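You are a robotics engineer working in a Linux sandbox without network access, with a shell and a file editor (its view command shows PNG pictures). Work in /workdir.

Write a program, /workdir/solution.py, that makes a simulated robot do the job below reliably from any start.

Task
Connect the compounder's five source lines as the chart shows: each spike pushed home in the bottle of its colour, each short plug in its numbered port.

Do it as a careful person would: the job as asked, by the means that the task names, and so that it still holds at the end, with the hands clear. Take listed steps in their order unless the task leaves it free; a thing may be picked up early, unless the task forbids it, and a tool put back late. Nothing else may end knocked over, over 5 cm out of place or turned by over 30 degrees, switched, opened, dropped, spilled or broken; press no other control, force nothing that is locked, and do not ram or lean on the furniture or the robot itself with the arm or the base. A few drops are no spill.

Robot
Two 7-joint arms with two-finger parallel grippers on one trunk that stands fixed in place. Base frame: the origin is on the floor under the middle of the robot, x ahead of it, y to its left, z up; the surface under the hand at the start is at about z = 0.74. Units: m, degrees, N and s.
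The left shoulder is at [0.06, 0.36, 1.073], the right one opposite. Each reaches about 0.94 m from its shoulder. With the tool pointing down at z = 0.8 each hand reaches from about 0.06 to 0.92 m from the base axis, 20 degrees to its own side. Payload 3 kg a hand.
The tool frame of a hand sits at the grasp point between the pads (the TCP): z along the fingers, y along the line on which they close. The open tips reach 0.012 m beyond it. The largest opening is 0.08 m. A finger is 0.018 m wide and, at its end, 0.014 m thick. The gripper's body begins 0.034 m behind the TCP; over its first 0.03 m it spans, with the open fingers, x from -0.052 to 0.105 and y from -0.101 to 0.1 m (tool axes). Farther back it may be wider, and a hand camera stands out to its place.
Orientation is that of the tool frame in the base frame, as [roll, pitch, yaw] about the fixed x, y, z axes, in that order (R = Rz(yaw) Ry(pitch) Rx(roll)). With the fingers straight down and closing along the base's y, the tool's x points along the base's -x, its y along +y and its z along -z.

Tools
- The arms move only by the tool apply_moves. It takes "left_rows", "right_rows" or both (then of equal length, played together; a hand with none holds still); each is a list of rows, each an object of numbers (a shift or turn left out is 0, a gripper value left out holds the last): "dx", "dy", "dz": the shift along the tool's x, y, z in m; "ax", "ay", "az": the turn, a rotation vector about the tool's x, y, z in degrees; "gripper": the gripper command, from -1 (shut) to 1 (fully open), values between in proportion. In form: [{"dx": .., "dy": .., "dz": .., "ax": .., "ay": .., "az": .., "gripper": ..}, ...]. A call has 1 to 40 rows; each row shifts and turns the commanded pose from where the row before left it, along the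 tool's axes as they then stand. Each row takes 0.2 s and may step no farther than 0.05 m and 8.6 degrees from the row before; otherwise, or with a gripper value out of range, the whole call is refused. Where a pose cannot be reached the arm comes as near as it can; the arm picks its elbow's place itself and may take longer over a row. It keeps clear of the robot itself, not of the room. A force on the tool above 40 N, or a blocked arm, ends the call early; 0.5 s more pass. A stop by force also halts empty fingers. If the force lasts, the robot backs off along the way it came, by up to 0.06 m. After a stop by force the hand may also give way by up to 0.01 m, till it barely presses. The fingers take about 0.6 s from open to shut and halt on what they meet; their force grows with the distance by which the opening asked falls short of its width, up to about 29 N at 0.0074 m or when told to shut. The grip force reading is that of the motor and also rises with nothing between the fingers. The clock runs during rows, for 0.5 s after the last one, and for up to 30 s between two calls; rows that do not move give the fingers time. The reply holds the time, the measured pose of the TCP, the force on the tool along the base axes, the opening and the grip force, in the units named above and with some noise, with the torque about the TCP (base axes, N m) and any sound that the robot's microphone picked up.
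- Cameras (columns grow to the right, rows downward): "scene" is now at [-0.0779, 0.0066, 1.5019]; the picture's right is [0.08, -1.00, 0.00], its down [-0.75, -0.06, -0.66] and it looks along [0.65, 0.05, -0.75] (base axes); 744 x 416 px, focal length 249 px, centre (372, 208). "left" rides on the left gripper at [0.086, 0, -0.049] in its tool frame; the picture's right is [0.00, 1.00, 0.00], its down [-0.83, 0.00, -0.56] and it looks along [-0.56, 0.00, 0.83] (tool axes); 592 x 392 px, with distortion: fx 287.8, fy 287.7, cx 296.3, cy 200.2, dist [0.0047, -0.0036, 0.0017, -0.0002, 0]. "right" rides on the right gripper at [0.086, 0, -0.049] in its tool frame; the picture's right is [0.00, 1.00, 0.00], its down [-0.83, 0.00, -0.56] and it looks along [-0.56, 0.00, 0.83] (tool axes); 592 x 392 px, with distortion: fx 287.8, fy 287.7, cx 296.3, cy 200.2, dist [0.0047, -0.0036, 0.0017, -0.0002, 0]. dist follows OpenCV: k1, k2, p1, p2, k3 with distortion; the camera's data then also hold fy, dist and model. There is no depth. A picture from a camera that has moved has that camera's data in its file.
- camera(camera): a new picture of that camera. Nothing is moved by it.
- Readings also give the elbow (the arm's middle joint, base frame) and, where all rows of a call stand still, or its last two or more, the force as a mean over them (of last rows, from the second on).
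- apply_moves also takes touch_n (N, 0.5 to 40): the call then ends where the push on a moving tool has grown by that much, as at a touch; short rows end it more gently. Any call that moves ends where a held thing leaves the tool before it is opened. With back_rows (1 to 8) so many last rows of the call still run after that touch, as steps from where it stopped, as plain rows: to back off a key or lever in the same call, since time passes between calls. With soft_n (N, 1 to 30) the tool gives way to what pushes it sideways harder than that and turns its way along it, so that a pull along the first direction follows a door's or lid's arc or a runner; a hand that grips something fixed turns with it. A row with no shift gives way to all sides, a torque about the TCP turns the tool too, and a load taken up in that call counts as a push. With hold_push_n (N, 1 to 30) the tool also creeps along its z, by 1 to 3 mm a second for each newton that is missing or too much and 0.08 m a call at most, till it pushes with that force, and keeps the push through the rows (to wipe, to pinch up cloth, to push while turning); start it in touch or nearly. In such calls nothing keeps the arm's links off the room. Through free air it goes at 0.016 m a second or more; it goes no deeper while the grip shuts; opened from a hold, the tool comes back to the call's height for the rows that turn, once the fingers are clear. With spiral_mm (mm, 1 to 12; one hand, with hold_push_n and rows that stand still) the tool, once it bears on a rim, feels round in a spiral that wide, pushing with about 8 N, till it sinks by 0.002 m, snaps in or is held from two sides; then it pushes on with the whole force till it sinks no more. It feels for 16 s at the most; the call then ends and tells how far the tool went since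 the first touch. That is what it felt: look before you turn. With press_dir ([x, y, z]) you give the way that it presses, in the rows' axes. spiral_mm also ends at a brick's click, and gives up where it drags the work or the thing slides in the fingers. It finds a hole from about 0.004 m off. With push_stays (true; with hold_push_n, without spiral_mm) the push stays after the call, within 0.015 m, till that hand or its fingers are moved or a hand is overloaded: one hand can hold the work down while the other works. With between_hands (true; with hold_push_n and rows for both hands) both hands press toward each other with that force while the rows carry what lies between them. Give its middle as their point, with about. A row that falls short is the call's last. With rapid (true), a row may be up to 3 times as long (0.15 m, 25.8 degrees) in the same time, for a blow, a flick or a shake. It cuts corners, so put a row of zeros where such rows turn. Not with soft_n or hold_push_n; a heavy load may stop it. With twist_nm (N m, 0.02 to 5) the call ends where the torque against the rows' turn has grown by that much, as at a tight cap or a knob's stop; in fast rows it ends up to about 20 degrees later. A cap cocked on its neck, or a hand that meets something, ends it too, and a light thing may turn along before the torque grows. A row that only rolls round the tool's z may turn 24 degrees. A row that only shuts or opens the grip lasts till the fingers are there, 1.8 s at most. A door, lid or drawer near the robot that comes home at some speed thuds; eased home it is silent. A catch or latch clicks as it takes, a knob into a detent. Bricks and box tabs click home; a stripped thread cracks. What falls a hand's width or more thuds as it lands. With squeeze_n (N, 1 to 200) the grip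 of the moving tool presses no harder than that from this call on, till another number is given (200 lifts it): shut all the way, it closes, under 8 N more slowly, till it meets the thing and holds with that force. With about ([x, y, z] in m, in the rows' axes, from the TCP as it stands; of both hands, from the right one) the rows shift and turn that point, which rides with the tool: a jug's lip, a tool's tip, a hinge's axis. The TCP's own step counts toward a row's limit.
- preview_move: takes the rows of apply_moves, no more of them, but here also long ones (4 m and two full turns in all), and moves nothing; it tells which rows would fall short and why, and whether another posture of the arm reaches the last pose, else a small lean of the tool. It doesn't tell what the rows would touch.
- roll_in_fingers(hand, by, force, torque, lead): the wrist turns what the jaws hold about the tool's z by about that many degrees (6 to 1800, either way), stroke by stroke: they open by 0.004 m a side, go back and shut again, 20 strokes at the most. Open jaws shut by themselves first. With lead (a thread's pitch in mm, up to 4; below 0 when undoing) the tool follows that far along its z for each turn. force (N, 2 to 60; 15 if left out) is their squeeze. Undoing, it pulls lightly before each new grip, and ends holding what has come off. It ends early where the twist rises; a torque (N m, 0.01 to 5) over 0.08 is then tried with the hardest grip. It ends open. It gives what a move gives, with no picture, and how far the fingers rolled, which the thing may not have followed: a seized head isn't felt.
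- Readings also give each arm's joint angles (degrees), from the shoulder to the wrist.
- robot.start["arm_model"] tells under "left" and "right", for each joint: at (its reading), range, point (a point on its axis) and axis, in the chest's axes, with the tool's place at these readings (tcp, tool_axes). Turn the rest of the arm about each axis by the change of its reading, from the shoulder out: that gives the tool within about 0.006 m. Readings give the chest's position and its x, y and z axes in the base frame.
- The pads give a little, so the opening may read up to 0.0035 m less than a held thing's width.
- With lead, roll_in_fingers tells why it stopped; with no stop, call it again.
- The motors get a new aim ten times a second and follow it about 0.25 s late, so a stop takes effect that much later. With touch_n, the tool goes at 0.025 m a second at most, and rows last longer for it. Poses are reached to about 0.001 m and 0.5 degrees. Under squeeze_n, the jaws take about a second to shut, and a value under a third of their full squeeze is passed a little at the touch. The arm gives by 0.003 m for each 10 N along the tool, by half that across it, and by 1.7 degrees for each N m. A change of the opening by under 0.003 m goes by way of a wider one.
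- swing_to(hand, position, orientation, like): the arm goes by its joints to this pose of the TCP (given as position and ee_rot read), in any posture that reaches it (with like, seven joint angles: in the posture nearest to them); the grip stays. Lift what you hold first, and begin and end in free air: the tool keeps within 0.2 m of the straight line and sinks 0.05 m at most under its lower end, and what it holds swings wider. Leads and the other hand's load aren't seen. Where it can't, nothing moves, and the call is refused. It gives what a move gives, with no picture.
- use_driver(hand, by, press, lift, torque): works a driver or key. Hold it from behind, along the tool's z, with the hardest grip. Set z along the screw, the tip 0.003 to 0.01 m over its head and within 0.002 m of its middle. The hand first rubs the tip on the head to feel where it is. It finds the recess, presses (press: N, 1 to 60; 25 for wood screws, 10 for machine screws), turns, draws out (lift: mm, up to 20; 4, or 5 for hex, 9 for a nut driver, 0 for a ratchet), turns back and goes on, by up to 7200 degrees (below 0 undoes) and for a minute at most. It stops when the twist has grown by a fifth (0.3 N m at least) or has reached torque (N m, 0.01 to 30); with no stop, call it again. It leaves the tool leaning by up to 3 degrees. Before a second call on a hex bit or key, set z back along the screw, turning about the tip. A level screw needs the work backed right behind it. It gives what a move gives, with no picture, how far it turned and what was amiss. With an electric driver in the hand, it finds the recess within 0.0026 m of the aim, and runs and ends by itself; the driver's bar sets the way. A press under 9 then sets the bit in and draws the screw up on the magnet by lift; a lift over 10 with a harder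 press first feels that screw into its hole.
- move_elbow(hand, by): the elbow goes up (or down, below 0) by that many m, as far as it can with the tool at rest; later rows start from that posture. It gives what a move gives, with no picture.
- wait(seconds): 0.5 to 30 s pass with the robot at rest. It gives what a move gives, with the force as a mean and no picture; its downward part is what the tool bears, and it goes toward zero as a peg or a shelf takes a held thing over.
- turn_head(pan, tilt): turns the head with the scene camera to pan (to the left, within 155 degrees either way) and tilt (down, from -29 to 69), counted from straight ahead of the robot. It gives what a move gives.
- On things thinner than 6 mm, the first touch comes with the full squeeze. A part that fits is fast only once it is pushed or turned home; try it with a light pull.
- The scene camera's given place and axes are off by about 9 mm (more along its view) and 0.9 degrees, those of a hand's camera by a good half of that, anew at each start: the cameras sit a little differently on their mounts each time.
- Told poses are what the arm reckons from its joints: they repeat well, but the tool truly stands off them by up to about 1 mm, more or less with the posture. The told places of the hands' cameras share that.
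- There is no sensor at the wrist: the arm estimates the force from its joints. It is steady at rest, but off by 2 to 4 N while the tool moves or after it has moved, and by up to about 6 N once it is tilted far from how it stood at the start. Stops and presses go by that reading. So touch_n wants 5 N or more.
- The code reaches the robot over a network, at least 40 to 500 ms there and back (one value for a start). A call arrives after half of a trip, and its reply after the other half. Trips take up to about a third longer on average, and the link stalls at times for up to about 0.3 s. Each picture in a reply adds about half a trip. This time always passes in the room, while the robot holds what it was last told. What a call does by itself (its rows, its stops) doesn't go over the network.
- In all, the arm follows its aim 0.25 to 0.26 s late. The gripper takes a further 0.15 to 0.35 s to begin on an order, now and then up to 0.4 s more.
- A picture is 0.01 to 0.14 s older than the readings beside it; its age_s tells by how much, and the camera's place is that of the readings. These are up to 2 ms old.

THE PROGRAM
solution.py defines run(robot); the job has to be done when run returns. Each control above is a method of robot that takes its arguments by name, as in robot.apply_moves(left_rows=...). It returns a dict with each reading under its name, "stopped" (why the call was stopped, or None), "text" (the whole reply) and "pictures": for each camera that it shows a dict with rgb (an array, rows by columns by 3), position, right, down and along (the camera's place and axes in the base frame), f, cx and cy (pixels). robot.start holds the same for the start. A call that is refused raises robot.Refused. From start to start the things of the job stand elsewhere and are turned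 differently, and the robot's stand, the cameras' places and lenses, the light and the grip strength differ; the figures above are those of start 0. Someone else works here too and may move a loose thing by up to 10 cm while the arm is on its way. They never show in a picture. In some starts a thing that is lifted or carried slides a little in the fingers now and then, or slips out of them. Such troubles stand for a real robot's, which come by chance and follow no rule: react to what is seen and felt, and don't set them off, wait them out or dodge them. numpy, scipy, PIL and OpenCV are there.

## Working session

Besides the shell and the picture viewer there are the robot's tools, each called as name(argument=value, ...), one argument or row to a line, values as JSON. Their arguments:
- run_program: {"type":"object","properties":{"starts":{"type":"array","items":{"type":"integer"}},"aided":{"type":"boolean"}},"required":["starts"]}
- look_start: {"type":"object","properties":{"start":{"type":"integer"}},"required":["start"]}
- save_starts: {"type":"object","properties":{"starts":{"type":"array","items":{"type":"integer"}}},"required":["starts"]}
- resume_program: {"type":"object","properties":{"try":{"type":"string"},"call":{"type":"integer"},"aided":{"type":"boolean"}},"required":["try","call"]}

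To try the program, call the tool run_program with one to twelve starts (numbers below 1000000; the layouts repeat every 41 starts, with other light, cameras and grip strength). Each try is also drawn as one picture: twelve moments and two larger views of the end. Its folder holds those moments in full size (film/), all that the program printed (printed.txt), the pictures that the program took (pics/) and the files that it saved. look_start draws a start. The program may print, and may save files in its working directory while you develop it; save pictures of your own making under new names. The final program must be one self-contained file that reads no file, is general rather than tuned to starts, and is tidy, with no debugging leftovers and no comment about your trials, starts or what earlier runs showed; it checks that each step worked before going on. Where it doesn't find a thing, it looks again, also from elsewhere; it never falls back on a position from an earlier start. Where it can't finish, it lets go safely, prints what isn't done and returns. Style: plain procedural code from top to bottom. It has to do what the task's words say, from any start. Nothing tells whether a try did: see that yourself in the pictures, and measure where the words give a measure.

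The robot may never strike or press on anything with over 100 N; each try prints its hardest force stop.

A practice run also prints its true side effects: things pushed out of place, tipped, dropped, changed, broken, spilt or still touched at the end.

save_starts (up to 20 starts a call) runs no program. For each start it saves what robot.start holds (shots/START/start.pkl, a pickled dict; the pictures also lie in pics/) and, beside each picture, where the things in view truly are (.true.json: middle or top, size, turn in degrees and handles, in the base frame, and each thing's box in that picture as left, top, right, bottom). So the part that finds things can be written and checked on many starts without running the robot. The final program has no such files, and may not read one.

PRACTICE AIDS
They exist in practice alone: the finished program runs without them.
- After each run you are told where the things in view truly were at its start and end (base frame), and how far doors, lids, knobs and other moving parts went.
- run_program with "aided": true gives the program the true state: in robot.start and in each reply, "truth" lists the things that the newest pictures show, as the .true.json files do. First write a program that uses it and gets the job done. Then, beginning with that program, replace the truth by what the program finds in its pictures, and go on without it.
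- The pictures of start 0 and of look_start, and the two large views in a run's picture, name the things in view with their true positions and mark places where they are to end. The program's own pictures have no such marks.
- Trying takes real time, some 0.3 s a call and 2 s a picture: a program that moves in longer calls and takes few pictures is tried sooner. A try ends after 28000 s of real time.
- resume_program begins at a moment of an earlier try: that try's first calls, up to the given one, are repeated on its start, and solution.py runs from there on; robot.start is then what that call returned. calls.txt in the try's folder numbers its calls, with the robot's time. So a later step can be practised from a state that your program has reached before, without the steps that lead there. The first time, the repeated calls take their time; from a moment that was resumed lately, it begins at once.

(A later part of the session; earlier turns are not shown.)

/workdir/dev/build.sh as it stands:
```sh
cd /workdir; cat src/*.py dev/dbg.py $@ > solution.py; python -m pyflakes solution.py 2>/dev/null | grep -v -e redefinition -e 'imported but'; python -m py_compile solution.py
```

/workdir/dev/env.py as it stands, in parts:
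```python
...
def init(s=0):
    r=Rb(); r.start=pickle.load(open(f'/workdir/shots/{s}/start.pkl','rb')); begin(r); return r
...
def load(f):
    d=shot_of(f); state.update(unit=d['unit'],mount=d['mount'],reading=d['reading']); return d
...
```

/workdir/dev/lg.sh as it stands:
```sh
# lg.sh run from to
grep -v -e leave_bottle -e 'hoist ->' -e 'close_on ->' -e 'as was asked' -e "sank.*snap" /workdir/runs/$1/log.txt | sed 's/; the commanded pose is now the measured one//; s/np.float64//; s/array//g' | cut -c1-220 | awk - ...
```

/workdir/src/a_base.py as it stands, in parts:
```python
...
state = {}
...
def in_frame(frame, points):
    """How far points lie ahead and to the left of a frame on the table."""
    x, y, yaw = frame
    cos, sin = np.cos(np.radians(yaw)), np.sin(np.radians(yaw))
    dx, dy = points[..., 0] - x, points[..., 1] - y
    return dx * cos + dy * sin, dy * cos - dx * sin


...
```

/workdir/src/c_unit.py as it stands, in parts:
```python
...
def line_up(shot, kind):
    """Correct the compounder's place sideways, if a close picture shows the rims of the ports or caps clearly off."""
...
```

run_program(
  starts=[26,34,67,75],
  aided=true,
)

```text
start 26: the program ran to its end; ended at 228 s after 91 calls; force stops 0; side effects: none; picture: runs/059_start26/film.png
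truly, at the start (base frame, m): red source line middle [0.704, -0.196, 0.743]; red line spike middle [0.831, -0.162, 0.747], turned -85.0 degrees; red line plug middle [0.833, -0.206, 0.746], turned -85.0 degrees; yellow source line middle [0.519, 0.471, 0.743]; yellow line spike middle [0.65, 0.481, 0.747], turned -95.0 degrees; yellow line plug middle [0.643, 0.438, 0.746], turned -95.0 degrees; blue source line middle [0.628, -0.273, 0.743]; blue line spike middle [0.759, -0.275, 0.747], turned -101.0 degrees; blue line plug middle [0.748, -0.318, 0.746], turned -101.0 degrees; green source line middle [0.657, -0.047, 0.743]; green line spike middle [0.778, -0.099, 0.747], turned -123.0 degrees; green line plug middle [0.751, -0.135, 0.746], turned -123.0 degrees; purple source line middle [0.573, 0.381, 0.743]; purple line spike middle [0.704, 0.374, 0.747], turned -103.0 degrees; purple line plug middle [0.691, 0.331, 0.746], turned -103.0 degrees; potassium bottle middle [0.672, 0.249, 0.814], turned -83.0 degrees
truly, at the end (base frame, m): red source line middle [0.706, -0.206, 0.743]; red line spike middle [0.832, -0.163, 0.747], turned -77.0 degrees; yellow source line middle [0.519, 0.471, 0.743]; yellow line spike middle [0.65, 0.481, 0.747], turned -95.0 degrees; blue source line middle [0.628, -0.273, 0.743]; blue line spike middle [0.759, -0.275, 0.747], turned -101.0 degrees; green source line middle [0.388, 0.148, 0.754]; green line spike middle [0.321, 0.286, 0.748], turned -35.0 degrees; green line plug middle [0.543, 0.174, 0.772], turned -82.0 degrees; purple source line middle [0.573, 0.381, 0.743]; purple line spike middle [0.704, 0.374, 0.747], turned -103.0 degrees; pump drive middle [0.415, -0.74, 0.811], turned -90.0 degrees; pump leaflet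 middle [0.669, -0.74, 0.873], turned -90.0 degrees; pump rotor middle [0.455, -0.592, 0.759], turned -70.0 degrees; pump roller middle [0.365, -0.6, 0.75], turned 90.0 degrees; rotor guard middle [0.288, -0.745, 0.745], turned -93.0 degrees

start 34: the program ran to its end; ended at 209 s after 86 calls; force stops 0; side effects: none; picture: runs/059_start34/film.png
truly, at the start (base frame, m): red source line middle [0.623, -0.218, 0.743]; red line spike middle [0.747, -0.26, 0.747], turned -119.0 degrees; red line plug middle [0.724, -0.298, 0.746], turned -119.0 degrees; yellow source line middle [0.511, 0.355, 0.743]; yellow line spike middle [0.64, 0.334, 0.747], turned -109.0 degrees; yellow line plug middle [0.624, 0.293, 0.746], turned -109.0 degrees; blue source line middle [0.485, -0.358, 0.743]; blue line spike middle [0.616, -0.368, 0.747], turned -104.0 degrees; blue line plug middle [0.603, -0.41, 0.746], turned -104.0 degrees; green source line middle [0.68, -0.12, 0.743]; green line spike middle [0.812, -0.122, 0.747], turned -101.0 degrees; green line plug middle [0.801, -0.165, 0.746], turned -101.0 degrees; purple source line middle [0.581, 0.244, 0.743]; purple line spike middle [0.711, 0.267, 0.747], turned -89.0 degrees; purple line plug middle [0.709, 0.223, 0.746], turned -89.0 degrees; potassium bottle middle [0.657, 0.155, 0.814], turned -78.0 degrees
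truly, at the end (base frame, m): red source line middle [0.624, -0.215, 0.743]; red line spike middle [0.747, -0.26, 0.747], turned -119.0 degrees; red line plug middle [0.724, -0.298, 0.746], turned -122.0 degrees; yellow source line middle [0.511, 0.355, 0.743]; yellow line plug middle [0.624, 0.293, 0.746], turned -109.0 degrees; blue source line middle [0.486, -0.357, 0.743]; blue line spike middle [0.616, -0.368, 0.747], turned -109.0 degrees; blue line plug middle [0.603, -0.41, 0.746], turned -104.0 degrees; green source line middle [0.374, 0.051, 0.756]; green line spike middle [0.317, 0.201, 0.747], turned 174.0 degrees; green line plug middle [0.536, 0.075, 0.772], turned -80.0 degrees; purple source line middle [0.581, 0.244, 0.743]; pump drive middle [0.415, -0.84, 0.811], turned -90.0 degrees; pump rotor middle [0.455, -0.692, 0.759], turned -70.0 degrees; pump roller middle [0.365, -0.7, 0.75], turned 90.0 degrees; pump leaflet middle [0.669, -0.84, 0.873], turned -90.0 degrees

start 67: the program ran to its end; ended at 196 s after 87 calls; force stops 0; side effects: none; picture: runs/059_start67/film.png
truly, at the start (base frame, m): red source line middle [0.704, -0.196, 0.743]; red line spike middle [0.831, -0.162, 0.747], turned -85.0 degrees; red line plug middle [0.833, -0.206, 0.746], turned -85.0 degrees; yellow source line middle [0.519, 0.471, 0.743]; yellow line spike middle [0.65, 0.481, 0.747], turned -95.0 degrees; yellow line plug middle [0.644, 0.437, 0.746], turned -95.0 degrees; blue source line middle [0.628, -0.273, 0.743]; blue line spike middle [0.759, -0.275, 0.747], turned -101.0 degrees; blue line plug middle [0.748, -0.318, 0.746], turned -101.0 degrees; green source line middle [0.657, -0.047, 0.743]; green line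 spike middle [0.778, -0.1, 0.747], turned -123.0 degrees; green line plug middle [0.751, -0.135, 0.746], turned -123.0 degrees; purple source line middle [0.573, 0.381, 0.743]; purple line spike middle [0.704, 0.373, 0.747], turned -103.0 degrees; purple line plug middle [0.692, 0.331, 0.746], turned -103.0 degrees; phosphate bottle middle [0.698, 0.022, 0.815], turned -83.0 degrees
truly, at the end (base frame, m): red source line middle [0.704, -0.196, 0.743]; red line spike middle [0.831, -0.162, 0.747], turned -85.0 degrees; yellow source line middle [0.519, 0.471, 0.743]; yellow line spike middle [0.65, 0.481, 0.747], turned -95.0 degrees; yellow line plug middle [0.644, 0.437, 0.746], turned -95.0 degrees; blue source line middle [0.628, -0.273, 0.743]; blue line spike middle [0.759, -0.275, 0.747], turned -101.0 degrees; blue line plug middle [0.748, -0.318, 0.746], turned -101.0 degrees; green source line middle [0.399, 0.114, 0.759]; green line spike middle [0.315, -0.027, 0.749], turned 85.0 degrees; green line plug middle [0.548, 0.174, 0.771], turned 96.0 degrees; purple source line middle [0.573, 0.381, 0.743]; yellow vial adapter middle [0.6, 0.685, 0.754], turned 90.0 degrees; green vial adapter middle [0.6, 0.623, 0.754], turned 90.0 degrees; batch carousel middle [0.64, 0.84, 0.764], turned -90.0 degrees; red vial adapter middle [0.672, 0.685, 0.754], turned 90.0 degrees

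start 75: the program ran to its end; ended at 308 s after 131 calls; force stops 0; side effects: none; picture: runs/059_start75/film.png
truly, at the start (base frame, m): red source line middle [0.623, -0.218, 0.743]; red line spike middle [0.747, -0.26, 0.747], turned -119.0 degrees; red line plug middle [0.724, -0.298, 0.746], turned -119.0 degrees; yellow source line middle [0.511, 0.355, 0.743]; yellow line spike middle [0.64, 0.334, 0.747], turned -109.0 degrees; yellow line plug middle [0.624, 0.293, 0.746], turned -109.0 degrees; blue source line middle [0.485, -0.358, 0.743]; blue line spike middle [0.616, -0.368, 0.747], turned -104.0 degrees; blue line plug middle [0.603, -0.41, 0.746], turned -104.0 degrees; green source line middle [0.68, -0.12, 0.743]; green line spike middle [0.812, -0.122, 0.747], turned -101.0 degrees; green line plug middle [0.801, -0.165, 0.746], turned -101.0 degrees; purple source line middle [0.581, 0.244, 0.743]; purple line spike middle [0.711, 0.267, 0.747], turned -89.0 degrees; purple line plug middle [0.709, 0.223, 0.746], turned -89.0 degrees; potassium bottle middle [0.657, 0.155, 0.814], turned -78.0 degrees
truly, at the end (base frame, m): red source line middle [0.623, -0.218, 0.743]; red line spike middle [0.747, -0.26, 0.747], turned -119.0 degrees; red line plug middle [0.724, -0.298, 0.746], turned -119.0 degrees; yellow source line middle [0.511, 0.355, 0.743]; yellow line spike middle [0.64, 0.334, 0.747], turned -109.0 degrees; yellow line plug middle [0.624, 0.293, 0.746], turned -109.0 degrees; blue source line middle [0.485, -0.358, 0.743]; blue line spike middle [0.616, -0.368, 0.747], turned -104.0 degrees; green source line middle [0.376, 0.012, 0.754]; green line spike middle [0.296, 0.12, 0.748], turned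 -44.0 degrees; green line plug middle [0.539, 0.071, 0.772], turned -76.0 degrees; purple source line middle [0.581, 0.244, 0.743]; purple line spike middle [0.711, 0.267, 0.747], turned -89.0 degrees; purple line plug middle [0.709, 0.223, 0.746], turned -89.0 degrees; phosphate bottle middle [0.705, -0.067, 0.814], turned -79.0 degrees; nutrition compounder middle [0.638, 0.035, 0.771], turned -78.0 degrees
```

```bash
cd /workdir; for s in 26 34 67 75; do echo == $s; sh dev/lg.sh 059_start$s 55 400; done
```

```text
== 26
(11) (12) (13) (14) (15) [74] work_on green plug
[74] free_line green
[82]    elbow right [-21.  40.  55.  97. -37.  62. -90.] 2
(16) [90]    grasp right [ 0.6995 -0.0988] 120 0.025 
[100]    closed 0.0029 0.7543
[100]    freeing_goal -> (([ 0.594, -0.03 ,  0.743]), ([ 0.6181, -0.3052,  0.784 ]))
[107]    cable_route -> (([ 0.465 , -0.1287,  1.166 ]), ([0.302 , 0.1537, 0.77  ]), (480.0))
[107] pull_from_under right [ 0.594 -0.03   0.743]
[130]    !  ['heard: thud'] [ 0.5723 -0.0785  1.1145] [4.6, -0.6, -14.2]
(17) (18) [162] check_seats
(19) [165]    housing 0.99 [-3.7 -2.3] 0.0
[165] work_on green plug
[173]    elbow right [ 26. -10. -68. 118. -10.  66.  -8.] 1
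(20) [182]    grasp left [0.3413 0.1101] -68 0.023 err 0.1 2.0 -2 z 0.748 tilt 88
[190]    closed 0.0122 0.7539
[190]    route [0.3404 0.3114 1.22  ] -129.0 spike at [0.3529 0.327 ]
(21) [206]    depth 10.0 [([-7.1,  0.4,  5.1])] 0.0122
[219]    pushed green plug [ 0.0019 -0.0011  0.0029] ['heard: snap'] 9
(22) (23) [228]    landed [-0.064 -0.003] 3 graspable
== 34
(13) (14) (15) [65] work_on green plug
[65] free_line green
(16) [77]    grasp right [ 0.7499 -0.1553] 135 0.032 
[87]    closed 0.0027 0.7526
[87]    freeing_goal -> (([ 0.604, -0.13 ,  0.743]), ([ 0.6492, -0.3863,  0.784 ]))
[94]    cable_route -> (([ 0.4017, -0.1698,  1.1458]), ([0.3486, 0.1313, 0.77  ]), (190.0))
[94] pull_from_under right [ 0.604 -0.13   0.743]
[118]    !  ['heard: thud'] [ 0.5843 -0.1832  1.1262] [0.4, 0.5, 0.1]
(17) (18) [151] check_seats
(19) [155]    housing 0.91 [-5.9  4. ] -2.0
[155] work_on green plug
[165]    elbow left [ -8. -22.  43. 154.  21.  44.  26.] 2
(20) [170]    grasp left [0.3894 0.1442] 8 0.023 err -0.7 0.3 0 z 0.747 tilt 90
[177]    closed 0.0129 0.7542
[177]    route [0.3333 0.2346 1.22  ] -110.0 spike at [0.3401 0.2534]
(21) [195]    depth 9.0 [([-8.2,  0.3,  8.7])] 0.0122
[204]    pushed green plug [-0.0009  0.001  -0.    ] ['heard: snap'] 5
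(22) [209]    landed [-0.072  0.003] 15 graspable
== 67
(14) (15) [60] work_on green plug
[60] free_line green
[68]    elbow right [  -5.   30.   32.   98.  -18.   57. -101.] 2
(16) [74]    grasp right [ 0.7027 -0.1052] 120 0.023 
[83]    closed 0.0027 0.7515
[83]    freeing_goal -> (([ 0.59 , -0.032,  0.743]), ([ 0.6396, -0.3135,  0.784 ]))
[87]    cable_route -> (([ 0.465 , -0.1487,  1.1575]), ([0.3062, 0.1263, 0.77  ]), (480.0))
[87] pull_from_under right [ 0.59  -0.032  0.743]
(17) (18) [139] check_seats
(19) [142]    housing 0.99 [ 0.  -1.5] 0.0
[142] work_on green plug
(20) [150]    grasp right [0.2621 0.1234] -152 0.023 err 1.8 1.2 0 z 0.747 tilt 90
[156]    closed 0.013 0.7546
[156]    route [ 0.3329 -0.0767  1.22  ] 21.0 spike at [ 0.3142 -0.0839]
(21) [177]    depth 10.2 [([-5.5,  0.4,  6.8])] 0.0127
[189]    pushed green plug [-0.0026 -0.0023  0.0039] ['heard: snap'] 8
(22) (23) [196]    landed [-0.032 -0.045] -22 graspable
== 75
(13) (14) (15) [65] work_on green plug
[65] free_line green
[65] survey_round green
(16) (17) [78]    elbow right [ -20.   30.   43.  103.  -24.   57. -116.] 2
(18) [85]    grasp right [ 0.7461 -0.1557] 135 0.029 
[94]    closed 0.002 0.7535
[94]    freeing_goal -> (([ 0.606, -0.132,  0.743]), ([ 0.6717, -0.3772,  0.784 ]))
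[101]    cable_route -> (([ 0.445 , -0.1687,  1.1518]), ([0.2891, 0.1013, 0.77  ]), (480.0))
[101] pull_from_under right [ 0.606 -0.132  0.743]
[132]    !  ['heard: thud'] [ 0.5693 -0.1964  1.2175] [-0.3, -0.6, -0.7]
(19) (20) [154] check_seats
(21) [157]    housing 0.99 [-0.7 -0. ] 0.0
[157] work_on green plug
[157] shift_line green plug
(22) [166]    grasp right [ 0.399  -0.1754] -140 0.025 err 1.0 1.1 2 z 0.748 tilt 90 risk 0.0
[173]    closed 0.0139 0.7541
[173]    cable_route -> (([ 0.3817, -0.1898,  1.25  ]), ([0.3105, 0.2139, 0.77  ]), (460.0))
(23) (24) [200] work_on green plug
[200] free_line green
[211]    elbow left [-18.   3.  60. 135.  -4.  44.  90.] 2
(25) [217]    grasp left [0.4367 0.0229] 45 0.022 
[227]    closed 0.0029 0.754
[227]    freeing_goal -> (([0.552, 0.02 , 0.743]), ([ 0.2777, -0.0284,  0.784 ]))
(26) [241] check_seats
(27) [244]    housing 0.97 [0. 0.] 0.0
[244] work_on green plug
[250]    elbow left [ 43. -24. -79. 116. -25.  70.   3.] 1
(28) [263]    grasp right [ 0.3926 -0.1457] -154 0.023 err 0.1 0.7 0 z 0.746 tilt 90
[270]    closed 0.0135 0.7532
[270]    route [0.3329 0.2232 1.22  ] -35.0 spike at [0.3165 0.2347]
(29) [291]    depth 7.0 [([-6.7,  0.5,  7. ])] 0.0135
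[300]    pushed green plug [-0.0003  0.001  -0.001 ] ['heard: snap'] 5
(30) (31) [308]    landed [-0.142  0.01 ] -24 graspable
```

```bash
cd /workdir; grep -n -e '  ! ' -e FAIL runs/056_start{99,97,78,80,82,83,85,87,91,103}/log.txt | grep -v -e "snap" | cut -c1-230
```

```text
runs/056_start99/log.txt:21:[82]    ! row 4 (right hand): the force on the tool passed its limit at 40 N (the readings are from  [] [ 0.457  -0.3444  0.7526] [-0.1, -0.1, 0.9]
runs/056_start99/log.txt:49:[234]    ! row 5 (left hand): the force on the tool passed its limit at 40 N (the readings are from a [] [0.4494 0.1255 0.7528] [-0.2, 0.4, -0.4]
runs/056_start99/log.txt:71:[339]    ! row 1 (right hand): the force on the tool passed its limit at 40 N (the readings are from  [] [ 0.7365 -0.3104  0.7524] [-1.1, -1.1, 0.2]
runs/056_start97/log.txt:109:[457]   FAIL in free_line Setback the fingers did not close on the purple line [0.5598 0.2808 0.7541] [  8.5  29.9   0.4 133.5  -0.1  16.3 -81.1] 0.0
runs/056_start97/log.txt:124:[508]   FAIL in free_line Setback the fingers did not close on the purple line [0.5603 0.2795 0.7542] [ 13.7  30.1  -3.6 133.4   5.4  16.5 -54.4] 0.0
runs/056_start97/log.txt:175:[692]   FAIL in work_on Setback the purple spike has turned in the fingers [ 0.5705 -0.0697  0.9455] [ 109.6   48.1  -68.5  134.  -124.4   41.9    8.6] 0.016
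runs/056_start97/log.txt:193:[791]    !  ['heard: thud'] [ 0.3966 -0.0797  1.0538] [-0.2, 0.2, -0.1]
runs/056_start97/log.txt:241:[1024]   FAIL in shift_line Setback the fingers did not close on the purple cable [ 0.3753 -0.0668  0.7533] [ 44.   24.1  -0.9 147.4   0.4   8.7 -32.3] 0.0
runs/056_start97/log.txt:267:[1097]    ! row 1 (left hand): the held thing left the tool [] [0.6597 0.0439 0.8658] [0.1, -1.1, 0.6]
runs/056_start97/log.txt:307:[1298]    !  ['heard: pop'] [0.4085 0.083  1.055 ] [-0.6, -0.4, -1.0]
runs/056_start97/log.txt:330:[1367]    ! row 3 (right hand): it sank and bears again, or is held from two sides [] [ 0.5502 -0.0134  0.7808] [-1.5, 2.0, 0.9]
runs/056_start97/log.txt:346:[1434]   FAIL in cable_route Setback there is no free place for the purple line [ 0.4354 -0.1187  0.7533] [ 38.6  25.3  -3.9 144.5   9.9  10.3 100.7] 0.0027
runs/056_start78/log.txt:122:[575]    ! row 3 (right hand): it sank and bears again, or is held from two sides [] [ 0.728  -0.1198  0.8869] [0.4, 0.4, -1.4]
runs/056_start82/log.txt:123:[606]    ! row 3 (left hand): it sank and bears again, or is held from two sides [] [0.6811 0.1522 0.8862] [2.3, -0.9, 0.1]
```

```bash
cd /workdir; sed -n '17,24p;45,52p;68,73p' runs/056_start99/log.txt | cut -c1-200; cat runs/056_start99/printed.txt; grep -h 'closed' runs/056_*/log.txt | awk '{print $4}' | sort | uniq -c | tr '\n' ' '
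```

```text
[67] work_on red plug
[67] shift_line red plug
[74]    shot 16 right
[74]    grasp right [ 0.4563 -0.3441] 0 0.022 
[82]    ! row 4 (right hand): the force on the tool passed its limit at 40 N (the readings are from  [] [ 0.457  -0.3444  0.7526] [-0.1, -0.1, 0.9]
[84]    closed 0.0031 0.7534
[84]    cable_route -> (array([ 0.3583, -0.2698,  1.0938]), array([ 0.4023, -0.0199,  0.77  ]), np.float64(350.0))
[102]    shot 17 right
[213] work_on yellow plug
[213] shift_line yellow plug
[226]    shot 26 left
[226]    grasp left [0.4489 0.1255] 285 0.022 
[234]    ! row 5 (left hand): the force on the tool passed its limit at 40 N (the readings are from a [] [0.4494 0.1255 0.7528] [-0.2, 0.4, -0.4]
[236]    closed 0.0031 0.7534
[236]    cable_route -> (array([0.4383, 0.1902, 1.0607]), array([0.4766, 0.4075, 0.77  ]), np.float64(350.0))
[254]    shot 27 left
[324]    elbow right [ -39.   25.   47.  111.  -23.   53. -130.] 2
[330]    shot 33 right
[330]    grasp right [ 0.736 -0.31 ] 150 0.022 
[339]    ! row 1 (right hand): the force on the tool passed its limit at 40 N (the readings are from  [] [ 0.7365 -0.3104  0.7524] [-1.1, -1.1, 0.2]
[342]    closed 0.0031 0.7537
[342]    cable_route -> (array([ 0.7077, -0.5264,  1.25  ]), array([ 0.3936, -0.2629,  0.77  ]), np.float64(320.0))
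      1 0.7515       1 0.7525       2 0.7526       1 0.7527       1 0.7528       3 0.7531      11 0.7532      10 0.7533      13 0.7534      16 0.7535      12 0.7536       8 0.7537      14 0.7538      15 0.7539      15 0.754      17 0.7541      21 0.7542      15 0.7543      12 0.7544      10 0.7545       5 0.7546       3 0.7547       1 0.7548       1 0.7551 
```

```bash
cd /workdir; cat > dev/t29.py <<'E'
exec(open('/workdir/dev/env.py').read())
import gzip
init(0)
st=pickle.load(gzip.open(sorted(glob.glob('runs/056_start67/d*.pkz'))[0])); state.update(bottles=st['bottles'],chart=st['chart'])
for n,k in ((59,'spike'),(78,'spike'),(49,'spike'),(34,'plug'),(28,'plug')):
    d=load(f'runs/056_start67/s{n:03d}.pkl'); u=state['unit']; line_up(d['shot'],k); print(n,np.array(in_frame(u,state['unit']))*1e3,state['unit'][2]-u[2])
E
python dev/t29.py; sh dev/build.sh
```

```text
59 [0.  9.5] 0.0
78 [ 0.  10.5] 0.0
49 [0. 0.] 0.0
34 [0. 2.] 0.0
28 [0. 0.] 0.0
```

run_program(
  starts=[104,105,106,107,108,109,110,111,112,113,114,138],
)

```text
start 104: the program ran to its end; ended at 1011 s after 496 calls; force stops 0; side effects: none; picture: runs/060_start104/film.png
truly, at the start (base frame, m): red source line middle [0.767, -0.233, 0.744]; red line spike middle [0.895, -0.229, 0.747], turned -96.0 degrees; red line plug middle [0.888, -0.273, 0.746], turned -96.0 degrees; yellow source line middle [0.799, 0.375, 0.743]; yellow line spike middle [0.929, 0.353, 0.747], turned -109.0 degrees; yellow line plug middle [0.912, 0.312, 0.746], turned -109.0 degrees; blue source line middle [0.741, -0.312, 0.743]; blue line spike middle [0.861, -0.366, 0.747], turned -124.0 degrees; blue line plug middle [0.834, -0.401, 0.746], turned -124.0 degrees; green source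 line middle [0.662, -0.225, 0.743]; green line spike middle [0.78, -0.168, 0.747], turned -74.0 degrees; green line plug middle [0.79, -0.211, 0.746], turned -74.0 degrees; purple source line middle [0.655, 0.256, 0.743]; purple line spike middle [0.782, 0.29, 0.747], turned -85.0 degrees; purple line plug middle [0.784, 0.246, 0.746], turned -85.0 degrees; phosphate bottle middle [0.757, -0.085, 0.814], turned -86.0 degrees
truly, at the end (base frame, m): red source line middle [0.669, 0.123, 0.833]; red line spike middle [0.741, 0.143, 0.872], turned -71.0 degrees; red line plug middle [0.616, 0.019, 0.772], turned 94.0 degrees; yellow source line middle [0.675, 0.077, 0.833]; yellow line spike middle [0.744, 0.086, 0.872], turned 93.0 degrees; yellow line plug middle [0.608, 0.133, 0.772], turned -86.0 degrees; blue source line middle [0.674, -0.01, 0.834]; blue line spike middle [0.748, 0.029, 0.872], turned -54.0 degrees; blue line plug middle [0.624, -0.094, 0.772], turned 94.0 degrees; green source line middle [0.654, -0.017, 0.84]; green line spike middle [0.753, -0.028, 0.872], turned 90.0 degrees; purple source line middle [0.689, -0.032, 0.844]; purple line spike middle [0.756, -0.085, 0.872], turned -57.0 degrees; purple line plug middle [0.62, -0.038, 0.771], turned 94.0 degrees; pump drive middle [0.465, -0.84, 0.811], turned -90.0 degrees; pump roller middle [0.415, -0.7, 0.75], turned 90.0 degrees
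Setback: the right hand was stopped on its way.

start 105: the program ran to its end; ended at 1011 s after 453 calls; force stops 1, the hardest at 40 N; side effects: none; picture: runs/060_start105/film.png
truly, at the start (base frame, m): red source line middle [0.742, -0.233, 0.744]; red line spike middle [0.86, -0.26, 0.747], turned -116.0 degrees; red line plug middle [0.838, -0.299, 0.746], turned -116.0 degrees; yellow source line middle [0.555, 0.414, 0.743]; yellow line spike middle [0.686, 0.406, 0.747], turned -103.0 degrees; yellow line plug middle [0.674, 0.364, 0.746], turned -103.0 degrees; blue source line middle [0.578, -0.317, 0.743]; blue line spike middle [0.706, -0.346, 0.747], turned -112.0 degrees; blue line plug middle [0.686, -0.386, 0.746], turned -112.0 degrees; green source line middle [0.54, -0.21, 0.743]; green line spike middle [0.668, -0.18, 0.747], turned -87.0 degrees; green line plug middle [0.668, -0.224, 0.746], turned -87.0 degrees; purple source line middle [0.514, 0.264, 0.743]; purple line spike middle [0.643, 0.287, 0.747], turned -89.0 degrees; purple line plug middle [0.641, 0.243, 0.746], turned -89.0 degrees; potassium bottle middle [0.772, 0.131, 0.814], turned -99.0 degrees
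truly, at the end (base frame, m): red source line middle [0.663, 0.136, 0.829]; red line spike middle [0.772, 0.131, 0.872], turned -93.0 degrees; red line plug middle [0.623, 0.038, 0.771], turned -99.0 degrees; yellow source line middle [0.699, 0.107, 0.836]; yellow line spike middle [0.763, 0.074, 0.872], turned 88.0 degrees; yellow line plug middle [0.641, 0.151, 0.772], turned -98.0 degrees; blue source line middle [0.657, 0.018, 0.835]; blue line spike middle [0.755, 0.018, 0.872], turned -98.0 degrees; blue line plug middle [0.606, -0.074, 0.772], turned -99.0 degrees; green source line middle [0.651, 0.007, 0.833]; green line spike middle [0.745, -0.038, 0.872], turned -104.0 degrees; green line plug middle [0.632, 0.095, 0.771], turned 82.0 degrees; purple source line middle [0.656, -0.104, 0.833]; purple line spike middle [0.737, -0.095, 0.872], turned 80.0 degrees; purple line plug middle [0.614, -0.018, 0.772], turned -98.0 degrees; pump drive middle [0.415, -0.84, 0.811], turned -90.0 degrees
Setback: the fingers did not close on the red cable.
Setback: it found no way there; nothing moved.

start 106: the program ran to its end; ended at 1078 s after 491 calls; force stops 0; side effects: none; picture: runs/060_start106/film.png
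truly, at the start (base frame, m): red source line middle [0.72, -0.197, 0.744]; red line spike middle [0.85, -0.178, 0.747], turned -101.0 degrees; red line plug middle [0.839, -0.221, 0.746], turned -101.0 degrees; yellow source line middle [0.52, 0.407, 0.744]; yellow line spike middle [0.643, 0.359, 0.747], turned -122.0 degrees; yellow line plug middle [0.613, 0.318, 0.747], turned -122.0 degrees; blue source line middle [0.512, -0.325, 0.743]; blue line spike middle [0.643, -0.32, 0.747], turned -98.0 degrees; blue line plug middle [0.634, -0.363, 0.746], turned -98.0 degrees; green source line middle [0.65, -0.248, 0.743]; green line spike middle [0.757, -0.172, 0.747], turned -65.0 degrees; green line plug middle [0.774, -0.213, 0.746], turned -65.0 degrees; purple source line middle [0.617, 0.319, 0.743]; purple line spike middle [0.747, 0.303, 0.747], turned -107.0 degrees; purple line plug middle [0.733, 0.261, 0.746], turned -106.0 degrees; potassium bottle middle [0.733, 0.145, 0.814], turned -89.0 degrees
truly, at the end (base frame, m): red source line middle [0.647, 0.134, 0.826]; red line spike middle [0.733, 0.146, 0.872], turned -90.0 degrees; red line plug middle [0.602, 0.029, 0.771], turned -90.0 degrees; yellow source line middle [0.639, 0.157, 0.864]; yellow line spike middle [0.735, 0.088, 0.872], turned -87.0 degrees; yellow line plug middle [0.6, 0.143, 0.771], turned 91.0 degrees; blue source line middle [0.642, 0.013, 0.836]; blue line spike middle [0.735, 0.032, 0.872], turned -88.0 degrees; blue line plug middle [0.605, -0.085, 0.772], turned -89.0 degrees; green source line middle [0.674, 0.039, 0.839]; green line spike middle [0.736, -0.025, 0.872], turned 89.0 degrees; green line plug middle [0.601, 0.086, 0.772], turned -88.0 degrees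; purple source line middle [0.66, -0.103, 0.833]; purple line spike middle [0.737, -0.082, 0.872], turned 121.0 degrees; purple line plug middle [0.604, -0.028, 0.772], turned -88.0 degrees; pump drive middle [0.415, -0.84, 0.811], turned -90.0 degrees

start 107: the program ran to its end; ended at 1052 s after 468 calls; force stops 1, the hardest at 40 N; side effects: none; picture: runs/060_start107/film.png
truly, at the start (base frame, m): red source line middle [0.549, -0.145, 0.745]; red line spike middle [0.678, -0.169, 0.747], turned -108.0 degrees; red line plug middle [0.651, -0.227, 0.746], turned -127.0 degrees; yellow source line middle [0.684, 0.398, 0.743]; yellow line spike middle [0.799, 0.461, 0.747], turned -71.0 degrees; yellow line plug middle [0.811, 0.418, 0.746], turned -71.0 degrees; blue source line middle [0.629, -0.207, 0.744]; blue line spike middle [0.76, -0.236, 0.747], turned -113.0 degrees; blue line plug middle [0.735, -0.27, 0.746], turned -105.0 degrees; green source line middle [0.634, -0.131, 0.744]; green line spike middle [0.754, -0.08, 0.747], turned -79.0 degrees; green line plug middle [0.763, -0.122, 0.746], turned -76.0 degrees; purple source line middle [0.575, 0.301, 0.743]; purple line spike middle [0.695, 0.355, 0.747], turned -76.0 degrees; purple line plug middle [0.703, 0.312, 0.746], turned -76.0 degrees; potassium bottle middle [0.789, 0.24, 0.814], turned -83.0 degrees
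truly, at the end (base frame, m): red source line middle [0.724, 0.181, 0.843]; red line spike middle [0.79, 0.24, 0.872], turned 104.0 degrees; red line plug middle [0.671, 0.111, 0.771], turned -84.0 degrees; yellow source line middle [0.674, 0.199, 0.866]; yellow line spike middle [0.796, 0.183, 0.872], turned -83.0 degrees; yellow line plug middle [0.657, 0.223, 0.771], turned 97.0 degrees; blue source line middle [0.706, 0.084, 0.84]; blue line spike middle [0.802, 0.126, 0.872], turned 98.0 degrees; blue line plug middle [0.685, -0.003, 0.771], turned -83.0 degrees; green source line middle [0.711, 0.072, 0.833]; green line spike middle [0.81, 0.069, 0.872], turned 13.0 degrees; green line plug middle [0.664, 0.167, 0.772], turned -82.0 degrees; purple source line middle [0.737, -0.022, 0.827]; purple line spike middle [0.817, 0.013, 0.872], turned 95.0 degrees; purple line plug middle [0.678, 0.054, 0.771], turned 97.0 degrees; pump drive middle [0.465, -0.74, 0.811], turned -90.0 degrees

start 108: the program ran to its end; ended at 1198 s after 520 calls; force stops 0; side effects: none; picture: runs/060_start108/film.png
truly, at the start (base frame, m): red source line middle [0.704, -0.196, 0.743]; red line spike middle [0.831, -0.162, 0.747], turned -85.0 degrees; red line plug middle [0.833, -0.206, 0.746], turned -85.0 degrees; yellow source line middle [0.519, 0.471, 0.743]; yellow line spike middle [0.65, 0.481, 0.747], turned -95.0 degrees; yellow line plug middle [0.643, 0.438, 0.746], turned -95.0 degrees; blue source line middle [0.628, -0.273, 0.743]; blue line spike middle [0.759, -0.275, 0.747], turned -101.0 degrees; blue line plug middle [0.748, -0.318, 0.746], turned -101.0 degrees; green source line middle [0.657, -0.047, 0.743]; green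 line spike middle [0.778, -0.099, 0.747], turned -123.0 degrees; green line plug middle [0.751, -0.135, 0.746], turned -123.0 degrees; purple source line middle [0.573, 0.381, 0.743]; purple line spike middle [0.704, 0.374, 0.747], turned -103.0 degrees; purple line plug middle [0.691, 0.331, 0.746], turned -103.0 degrees; potassium bottle middle [0.672, 0.249, 0.814], turned -83.0 degrees
truly, at the end (base frame, m): red source line middle [0.587, 0.216, 0.834]; red line spike middle [0.673, 0.249, 0.872], turned -70.0 degrees; red line plug middle [0.554, 0.12, 0.772], turned 96.0 degrees; yellow source line middle [0.568, 0.186, 0.846]; yellow line spike middle [0.679, 0.191, 0.872], turned -93.0 degrees; yellow line plug middle [0.541, 0.233, 0.771], turned 97.0 degrees; blue source line middle [0.593, 0.115, 0.834]; blue line spike middle [0.686, 0.136, 0.872], turned 38.0 degrees; blue line plug middle [0.567, 0.007, 0.772], turned -84.0 degrees; green source line middle [0.615, 0.111, 0.835]; green line spike middle [0.692, 0.078, 0.872], turned -56.0 degrees; green line plug middle [0.546, 0.176, 0.772], turned 98.0 degrees; purple source line middle [0.616, -0.013, 0.832]; purple line spike middle [0.698, 0.022, 0.872], turned 95.0 degrees; purple line plug middle [0.56, 0.063, 0.772], turned -83.0 degrees; pump drive middle [0.415, -0.74, 0.811], turned -90.0 degrees
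Setback: there is no free place for the purple line.

start 109: the program ran to its end; ended at 963 s after 455 calls; force stops 0; side effects: none; picture: runs/060_start109/film.png
truly, at the start (base frame, m): red source line middle [0.637, -0.227, 0.745]; red line spike middle [0.771, -0.25, 0.747], turned -104.0 degrees; red line plug middle [0.741, -0.296, 0.746], turned -112.0 degrees; yellow source line middle [0.548, 0.374, 0.743]; yellow line spike middle [0.677, 0.349, 0.747], turned -111.0 degrees; yellow line plug middle [0.659, 0.309, 0.746], turned -111.0 degrees; blue source line middle [0.515, -0.428, 0.743]; blue line spike middle [0.639, -0.386, 0.747], turned -81.0 degrees; blue line plug middle [0.644, -0.43, 0.746], turned -81.0 degrees; green source line middle [0.564, -0.212, 0.743]; green line spike middle [0.688, -0.167, 0.747], turned -80.0 degrees; green line plug middle [0.693, -0.211, 0.746], turned -80.0 degrees; purple source line middle [0.612, 0.247, 0.743]; purple line spike middle [0.739, 0.278, 0.747], turned -86.0 degrees; purple line plug middle [0.74, 0.234, 0.746], turned -86.0 degrees; phosphate bottle middle [0.728, -0.097, 0.814], turned -96.0 degrees
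truly, at the end (base frame, m): red source line middle [0.688, 0.09, 0.835]; red line spike middle [0.75, 0.13, 0.872], turned -93.0 degrees; red line plug middle [0.607, 0.03, 0.771], turned 83.0 degrees; yellow source line middle [0.657, 0.069, 0.835]; yellow line spike middle [0.744, 0.073, 0.872], turned 9.0 degrees; yellow line plug middle [0.618, 0.143, 0.771], turned -95.0 degrees; blue source line middle [0.636, -0.002, 0.849]; blue line spike middle [0.739, 0.017, 0.872], turned 113.0 degrees; blue line plug middle [0.596, -0.084, 0.772], turned -96.0 degrees; green source line middle [0.642, -0.015, 0.834]; green line spike middle [0.733, -0.04, 0.872], turned -4.0 degrees; green line plug middle [0.612, 0.086, 0.772], turned -95.0 degrees; purple source line middle [0.648, -0.108, 0.833]; purple line spike middle [0.728, -0.097, 0.872], turned 84.0 degrees; purple line plug middle [0.601, -0.027, 0.772], turned -95.0 degrees; pump drive middle [0.415, -0.84, 0.811], turned -90.0 degrees
Setback: the right hand was stopped on its way.

start 110: the program ran to its end; ended at 886 s after 376 calls; force stops 0; side effects: none; picture: runs/060_start110/film.png
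truly, at the start (base frame, m): red source line middle [0.525, -0.351, 0.744]; red line spike middle [0.651, -0.315, 0.747], turned -82.0 degrees; red line plug middle [0.655, -0.358, 0.746], turned -85.0 degrees; yellow source line middle [0.507, 0.272, 0.743]; yellow line spike middle [0.633, 0.309, 0.747], turned -83.0 degrees; yellow line plug middle [0.636, 0.265, 0.746], turned -83.0 degrees; blue source line middle [0.623, -0.329, 0.743]; blue line spike middle [0.751, -0.306, 0.747], turned -90.0 degrees; blue line plug middle [0.75, -0.35, 0.746], turned -91.0 degrees; green source line middle [0.574, -0.257, 0.743]; green line spike middle [0.698, -0.213, 0.747], turned -81.0 degrees; green line plug middle [0.702, -0.257, 0.746], turned -81.0 degrees; purple source line middle [0.587, 0.171, 0.743]; purple line spike middle [0.705, 0.23, 0.747], turned -73.0 degrees; purple line plug middle [0.715, 0.187, 0.746], turned -73.0 degrees; potassium bottle middle [0.75, 0.111, 0.814], turned -90.0 degrees
truly, at the end (base frame, m): red source line middle [0.68, 0.086, 0.835]; red line spike middle [0.751, 0.111, 0.872], turned -91.0 degrees; red line plug middle [0.617, -0.002, 0.771], turned 89.0 degrees; yellow source line middle [0.671, 0.064, 0.834]; yellow line spike middle [0.751, 0.054, 0.872], turned 91.0 degrees; yellow line plug middle [0.618, 0.112, 0.771], turned -90.0 degrees; blue source line middle [0.64, -0.033, 0.84]; blue line spike middle [0.75, -0.003, 0.872], turned 89.0 degrees; blue line plug middle [0.617, -0.116, 0.771], turned -91.0 degrees; green source line middle [0.669, -0.036, 0.84]; green line spike middle [0.75, -0.06, 0.872], turned 89.0 degrees; green line plug middle [0.618, 0.055, 0.772], turned -90.0 degrees; purple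 source line middle [0.682, -0.075, 0.843]; purple line spike middle [0.749, -0.117, 0.872], turned -92.0 degrees; purple line plug middle [0.617, -0.059, 0.771], turned 90.0 degrees; pump rotor middle [0.455, -0.742, 0.759], turned -70.0 degrees

start 111: the program ran to its end; ended at 1093 s after 498 calls; force stops 1, the hardest at 40 N; side effects: none; picture: runs/060_start111/film.png
truly, at the start (base frame, m): red source line middle [0.537, -0.326, 0.744]; red line spike middle [0.67, -0.303, 0.747], turned -90.0 degrees; red line plug middle [0.66, -0.361, 0.746], turned -95.0 degrees; yellow source line middle [0.696, 0.243, 0.743]; yellow line spike middle [0.805, 0.305, 0.747], turned -77.0 degrees; yellow line plug middle [0.829, 0.262, 0.746], turned -74.0 degrees; blue source line middle [0.646, -0.412, 0.743]; blue line spike middle [0.775, -0.435, 0.747], turned -110.0 degrees; blue line plug middle [0.758, -0.475, 0.746], turned -110.0 degrees; green source line middle [0.61, -0.277, 0.743]; green line spike middle [0.726, -0.215, 0.747], turned -72.0 degrees; green line plug middle [0.738, -0.258, 0.746], turned -75.0 degrees; purple source line middle [0.691, 0.215, 0.745]; purple line spike middle [0.822, 0.209, 0.747], turned -100.0 degrees; purple line plug middle [0.811, 0.17, 0.746], turned -101.0 degrees; potassium bottle middle [0.732, 0.09, 0.814], turned -99.0 degrees
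truly, at the end (base frame, m): red source line middle [0.66, 0.023, 0.845]; red line spike middle [0.732, 0.09, 0.872], turned 26.0 degrees; red line plug middle [0.582, -0.001, 0.771], turned -100.0 degrees; yellow source line middle [0.652, 0.08, 0.835]; yellow line spike middle [0.723, 0.034, 0.872], turned 169.0 degrees; yellow line plug middle [0.601, 0.112, 0.772], turned -99.0 degrees; blue source line middle [0.627, -0.026, 0.839]; blue line spike middle [0.713, -0.022, 0.872], turned -99.0 degrees; blue line plug middle [0.564, -0.113, 0.772], turned 80.0 degrees; green source line middle [0.617, -0.048, 0.83]; green line spike middle [0.705, -0.079, 0.872], turned 79.0 degrees; green line plug middle [0.592, 0.055, 0.772], turned 81.0 degrees; purple source line middle [0.631, -0.105, 0.837]; purple line spike middle [0.695, -0.135, 0.872], turned -100.0 degrees; purple line plug middle [0.573, -0.057, 0.772], turned 81.0 degrees; pump roller middle [0.415, -0.75, 0.75], turned 90.0 degrees

start 112: the program ran to its end; ended at 930 s after 454 calls; force stops 0; side effects: none; picture: runs/060_start112/film.png
truly, at the start (base frame, m): red source line middle [0.636, -0.179, 0.743]; red line spike middle [0.774, -0.199, 0.747], turned -110.0 degrees; red line plug middle [0.741, -0.237, 0.746], turned -97.0 degrees; yellow source line middle [0.653, 0.326, 0.743]; yellow line spike middle [0.762, 0.399, 0.747], turned -66.0 degrees; yellow line plug middle [0.778, 0.358, 0.746], turned -66.0 degrees; blue source line middle [0.567, -0.251, 0.743]; blue line spike middle [0.687, -0.306, 0.747], turned -125.0 degrees; blue line plug middle [0.659, -0.34, 0.746], turned -124.0 degrees; green source line middle [0.561, -0.149, 0.744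]; green line spike middle [0.685, -0.107, 0.747], turned -80.0 degrees; green line plug middle [0.689, -0.151, 0.747], turned -84.0 degrees; purple source line middle [0.765, 0.262, 0.743]; purple line spike middle [0.888, 0.295, 0.747], turned -77.0 degrees; purple line plug middle [0.896, 0.252, 0.746], turned -77.0 degrees; phosphate bottle middle [0.765, -0.033, 0.814], turned -95.0 degrees
truly, at the end (base frame, m): red source line middle [0.706, 0.118, 0.832]; red line spike middle [0.784, 0.194, 0.872], turned 98.0 degrees; red line plug middle [0.642, 0.091, 0.771], turned -94.0 degrees; yellow source line middle [0.675, 0.163, 0.848]; yellow line spike middle [0.779, 0.138, 0.872], turned -87.0 degrees; yellow line plug middle [0.651, 0.205, 0.771], turned -95.0 degrees; blue source line middle [0.681, 0.06, 0.843]; blue line spike middle [0.774, 0.081, 0.872], turned 146.0 degrees; blue line plug middle [0.633, -0.022, 0.772], turned -96.0 degrees; green source line middle [0.676, 0.059, 0.847]; green line spike middle [0.77, 0.024, 0.872], turned -95.0 degrees; green line plug middle [0.647, 0.148, 0.771], turned 86.0 degrees; purple source line middle [0.765, 0.262, 0.743]; purple line spike middle [0.888, 0.295, 0.747], turned -77.0 degrees; pump drive middle [0.465, -0.79, 0.811], turned -90.0 degrees; pump roller middle [0.415, -0.65, 0.75], turned 90.0 degrees
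Setback: the purple line cannot be taken where it lies.
Setback: the purple line cannot be taken where it lies.
Setback: the purple line cannot be taken where it lies.
Setback: the purple line cannot be taken where it lies.
Setback: the purple line cannot be taken where it lies.
Setback: the purple line cannot be taken where it lies.
Setback: the purple line cannot be taken where it lies.
Setback: the purple line cannot be taken where it lies.
Setback: the purple line cannot be taken where it lies.
Not done: the purple plug is not seated.
Not done: the purple spike is not seated.

start 113: the program ran to its end; ended at 998 s after 381 calls; force stops 0; side effects: none; picture: runs/060_start113/film.png
truly, at the start (base frame, m): red source line middle [0.594, -0.288, 0.743]; red line spike middle [0.723, -0.265, 0.747], turned -90.0 degrees; red line plug middle [0.721, -0.309, 0.746], turned -90.0 degrees; yellow source line middle [0.476, 0.354, 0.743]; yellow line spike middle [0.606, 0.371, 0.747], turned -92.0 degrees; yellow line plug middle [0.602, 0.327, 0.746], turned -92.0 degrees; blue source line middle [0.576, -0.441, 0.743]; blue line spike middle [0.684, -0.367, 0.747], turned -65.0 degrees; blue line plug middle [0.7, -0.408, 0.746], turned -65.0 degrees; green source line middle [0.521, -0.126, 0.743]; green line spike middle [0.647, -0.163, 0.747], turned -116.0 degrees; green line plug middle [0.625, -0.202, 0.746], turned -116.0 degrees; purple source line middle [0.618, 0.206, 0.743]; purple line spike middle [0.727, 0.279, 0.747], turned -66.0 degrees; purple line plug middle [0.743, 0.238, 0.746], turned -66.0 degrees; potassium bottle middle [0.775, 0.141, 0.814], turned -100.0 degrees
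truly, at the end (base frame, m): red source line middle [0.694, 0.101, 0.846]; red line spike middle [0.775, 0.141, 0.872], turned 94.0 degrees; red line plug middle [0.624, 0.052, 0.771], turned -101.0 degrees; yellow source line middle [0.7, 0.126, 0.838]; yellow line spike middle [0.765, 0.085, 0.872], turned 100.0 degrees; yellow line plug middle [0.644, 0.164, 0.772], turned -100.0 degrees; blue source line middle [0.661, 0.027, 0.843]; blue line spike middle [0.755, 0.029, 0.872], turned -108.0 degrees; blue line plug middle [0.604, -0.06, 0.772], turned -100.0 degrees; green source line middle [0.653, 0.005, 0.839]; green line spike middle [0.745, -0.028, 0.872], turned 77.0 degrees; green line plug middle [0.634, 0.108, 0.772], turned 81.0 degrees; purple source line middle [0.676, -0.013, 0.848]; purple line spike middle [0.735, -0.083, 0.872], turned -103.0 degrees; purple line plug middle [0.614, -0.004, 0.771], turned 80.0 degrees; pump drive middle [0.415, -0.84, 0.811], turned -90.0 degrees

start 114: the program ran to its end; ended at 1039 s after 416 calls; force stops 0; side effects: none; picture: runs/060_start114/film.png
truly, at the start (base frame, m): red source line middle [0.711, -0.199, 0.743]; red line spike middle [0.834, -0.151, 0.747], turned -79.0 degrees; red line plug middle [0.84, -0.195, 0.746], turned -79.0 degrees; yellow source line middle [0.63, 0.425, 0.743]; yellow line spike middle [0.753, 0.471, 0.747], turned -79.0 degrees; yellow line plug middle [0.759, 0.428, 0.746], turned -79.0 degrees; blue source line middle [0.551, -0.311, 0.743]; blue line spike middle [0.667, -0.25, 0.747], turned -72.0 degrees; blue line plug middle [0.678, -0.292, 0.746], turned -72.0 degrees; green source line middle [0.63, -0.163, 0.743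]; green line spike middle [0.749, -0.106, 0.747], turned -74.0 degrees; green line plug middle [0.758, -0.149, 0.746], turned -74.0 degrees; purple source line middle [0.576, 0.354, 0.743]; purple line spike middle [0.704, 0.384, 0.747], turned -87.0 degrees; purple line plug middle [0.704, 0.34, 0.746], turned -87.0 degrees; phosphate bottle middle [0.73, 0.009, 0.814], turned -87.0 degrees
truly, at the end (base frame, m): red source line middle [0.654, 0.172, 0.843]; red line spike middle [0.719, 0.237, 0.872], turned 74.0 degrees; red line plug middle [0.592, 0.117, 0.771], turned -87.0 degrees; yellow source line middle [0.636, 0.257, 0.87]; yellow line spike middle [0.723, 0.18, 0.872], turned -85.0 degrees; yellow line plug middle [0.586, 0.231, 0.772], turned 93.0 degrees; blue source line middle [0.625, 0.086, 0.844]; blue line spike middle [0.725, 0.123, 0.872], turned 95.0 degrees; blue line plug middle [0.598, 0.003, 0.771], turned -87.0 degrees; green source line middle [0.65, 0.11, 0.839]; green line spike middle [0.728, 0.066, 0.872], turned -86.0 degrees; green line plug middle [0.59, 0.174, 0.772], turned 93.0 degrees; purple source line middle [0.651, -0.014, 0.833]; purple line spike middle [0.73, 0.009, 0.872], turned 91.0 degrees; purple line plug middle [0.595, 0.06, 0.772], turned -87.0 degrees; pump drive middle [0.415, -0.74, 0.811], turned -90.0 degrees

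start 138: the program ran to its end; ended at 923 s after 426 calls; force stops 0; side effects: none; picture: runs/060_start138/film.png
truly, at the start (base frame, m): red source line middle [0.544, -0.341, 0.743]; red line spike middle [0.637, -0.248, 0.747], turned -55.0 degrees; red line plug middle [0.66, -0.285, 0.746], turned -55.0 degrees; yellow source line middle [0.615, 0.291, 0.743]; yellow line spike middle [0.728, 0.359, 0.747], turned -69.0 degrees; yellow line plug middle [0.741, 0.317, 0.746], turned -69.0 degrees; blue source line middle [0.498, -0.444, 0.743]; blue line spike middle [0.591, -0.351, 0.747], turned -55.0 degrees; blue line plug middle [0.614, -0.389, 0.746], turned -55.0 degrees; green source line middle [0.54, -0.196, 0.743]; green line spike middle [0.661, -0.145, 0.747], turned -77.0 degrees; green line plug middle [0.668, -0.189, 0.746], turned -77.0 degrees; purple source line middle [0.746, 0.123, 0.764]; purple line spike middle [0.807, 0.234, 0.747], turned -59.0 degrees; purple line plug middle [0.828, 0.195, 0.746], turned -59.0 degrees; potassium bottle middle [0.691, 0.159, 0.814], turned -90.0 degrees
truly, at the end (base frame, m): red source line middle [0.61, 0.144, 0.827]; red line spike middle [0.691, 0.159, 0.872], turned -90.0 degrees; red line plug middle [0.559, 0.044, 0.771], turned -90.0 degrees; yellow source line middle [0.614, 0.144, 0.842]; yellow line spike middle [0.691, 0.102, 0.872], turned 123.0 degrees; yellow line plug middle [0.558, 0.158, 0.772], turned -89.0 degrees; blue source line middle [0.607, 0.03, 0.834]; blue line spike middle [0.692, 0.045, 0.872], turned -118.0 degrees; blue line plug middle [0.56, -0.07, 0.772], turned -90.0 degrees; green source line middle [0.616, 0.007, 0.832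]; green line spike middle [0.692, -0.012, 0.872], turned 92.0 degrees; green line plug middle [0.559, 0.101, 0.772], turned -89.0 degrees; purple source line middle [0.619, -0.083, 0.816]; purple line spike middle [0.693, -0.069, 0.872], turned 63.0 degrees; purple line plug middle [0.559, -0.013, 0.771], turned 91.0 degrees; pump drive middle [0.415, -0.84, 0.811], turned -90.0 degrees
```

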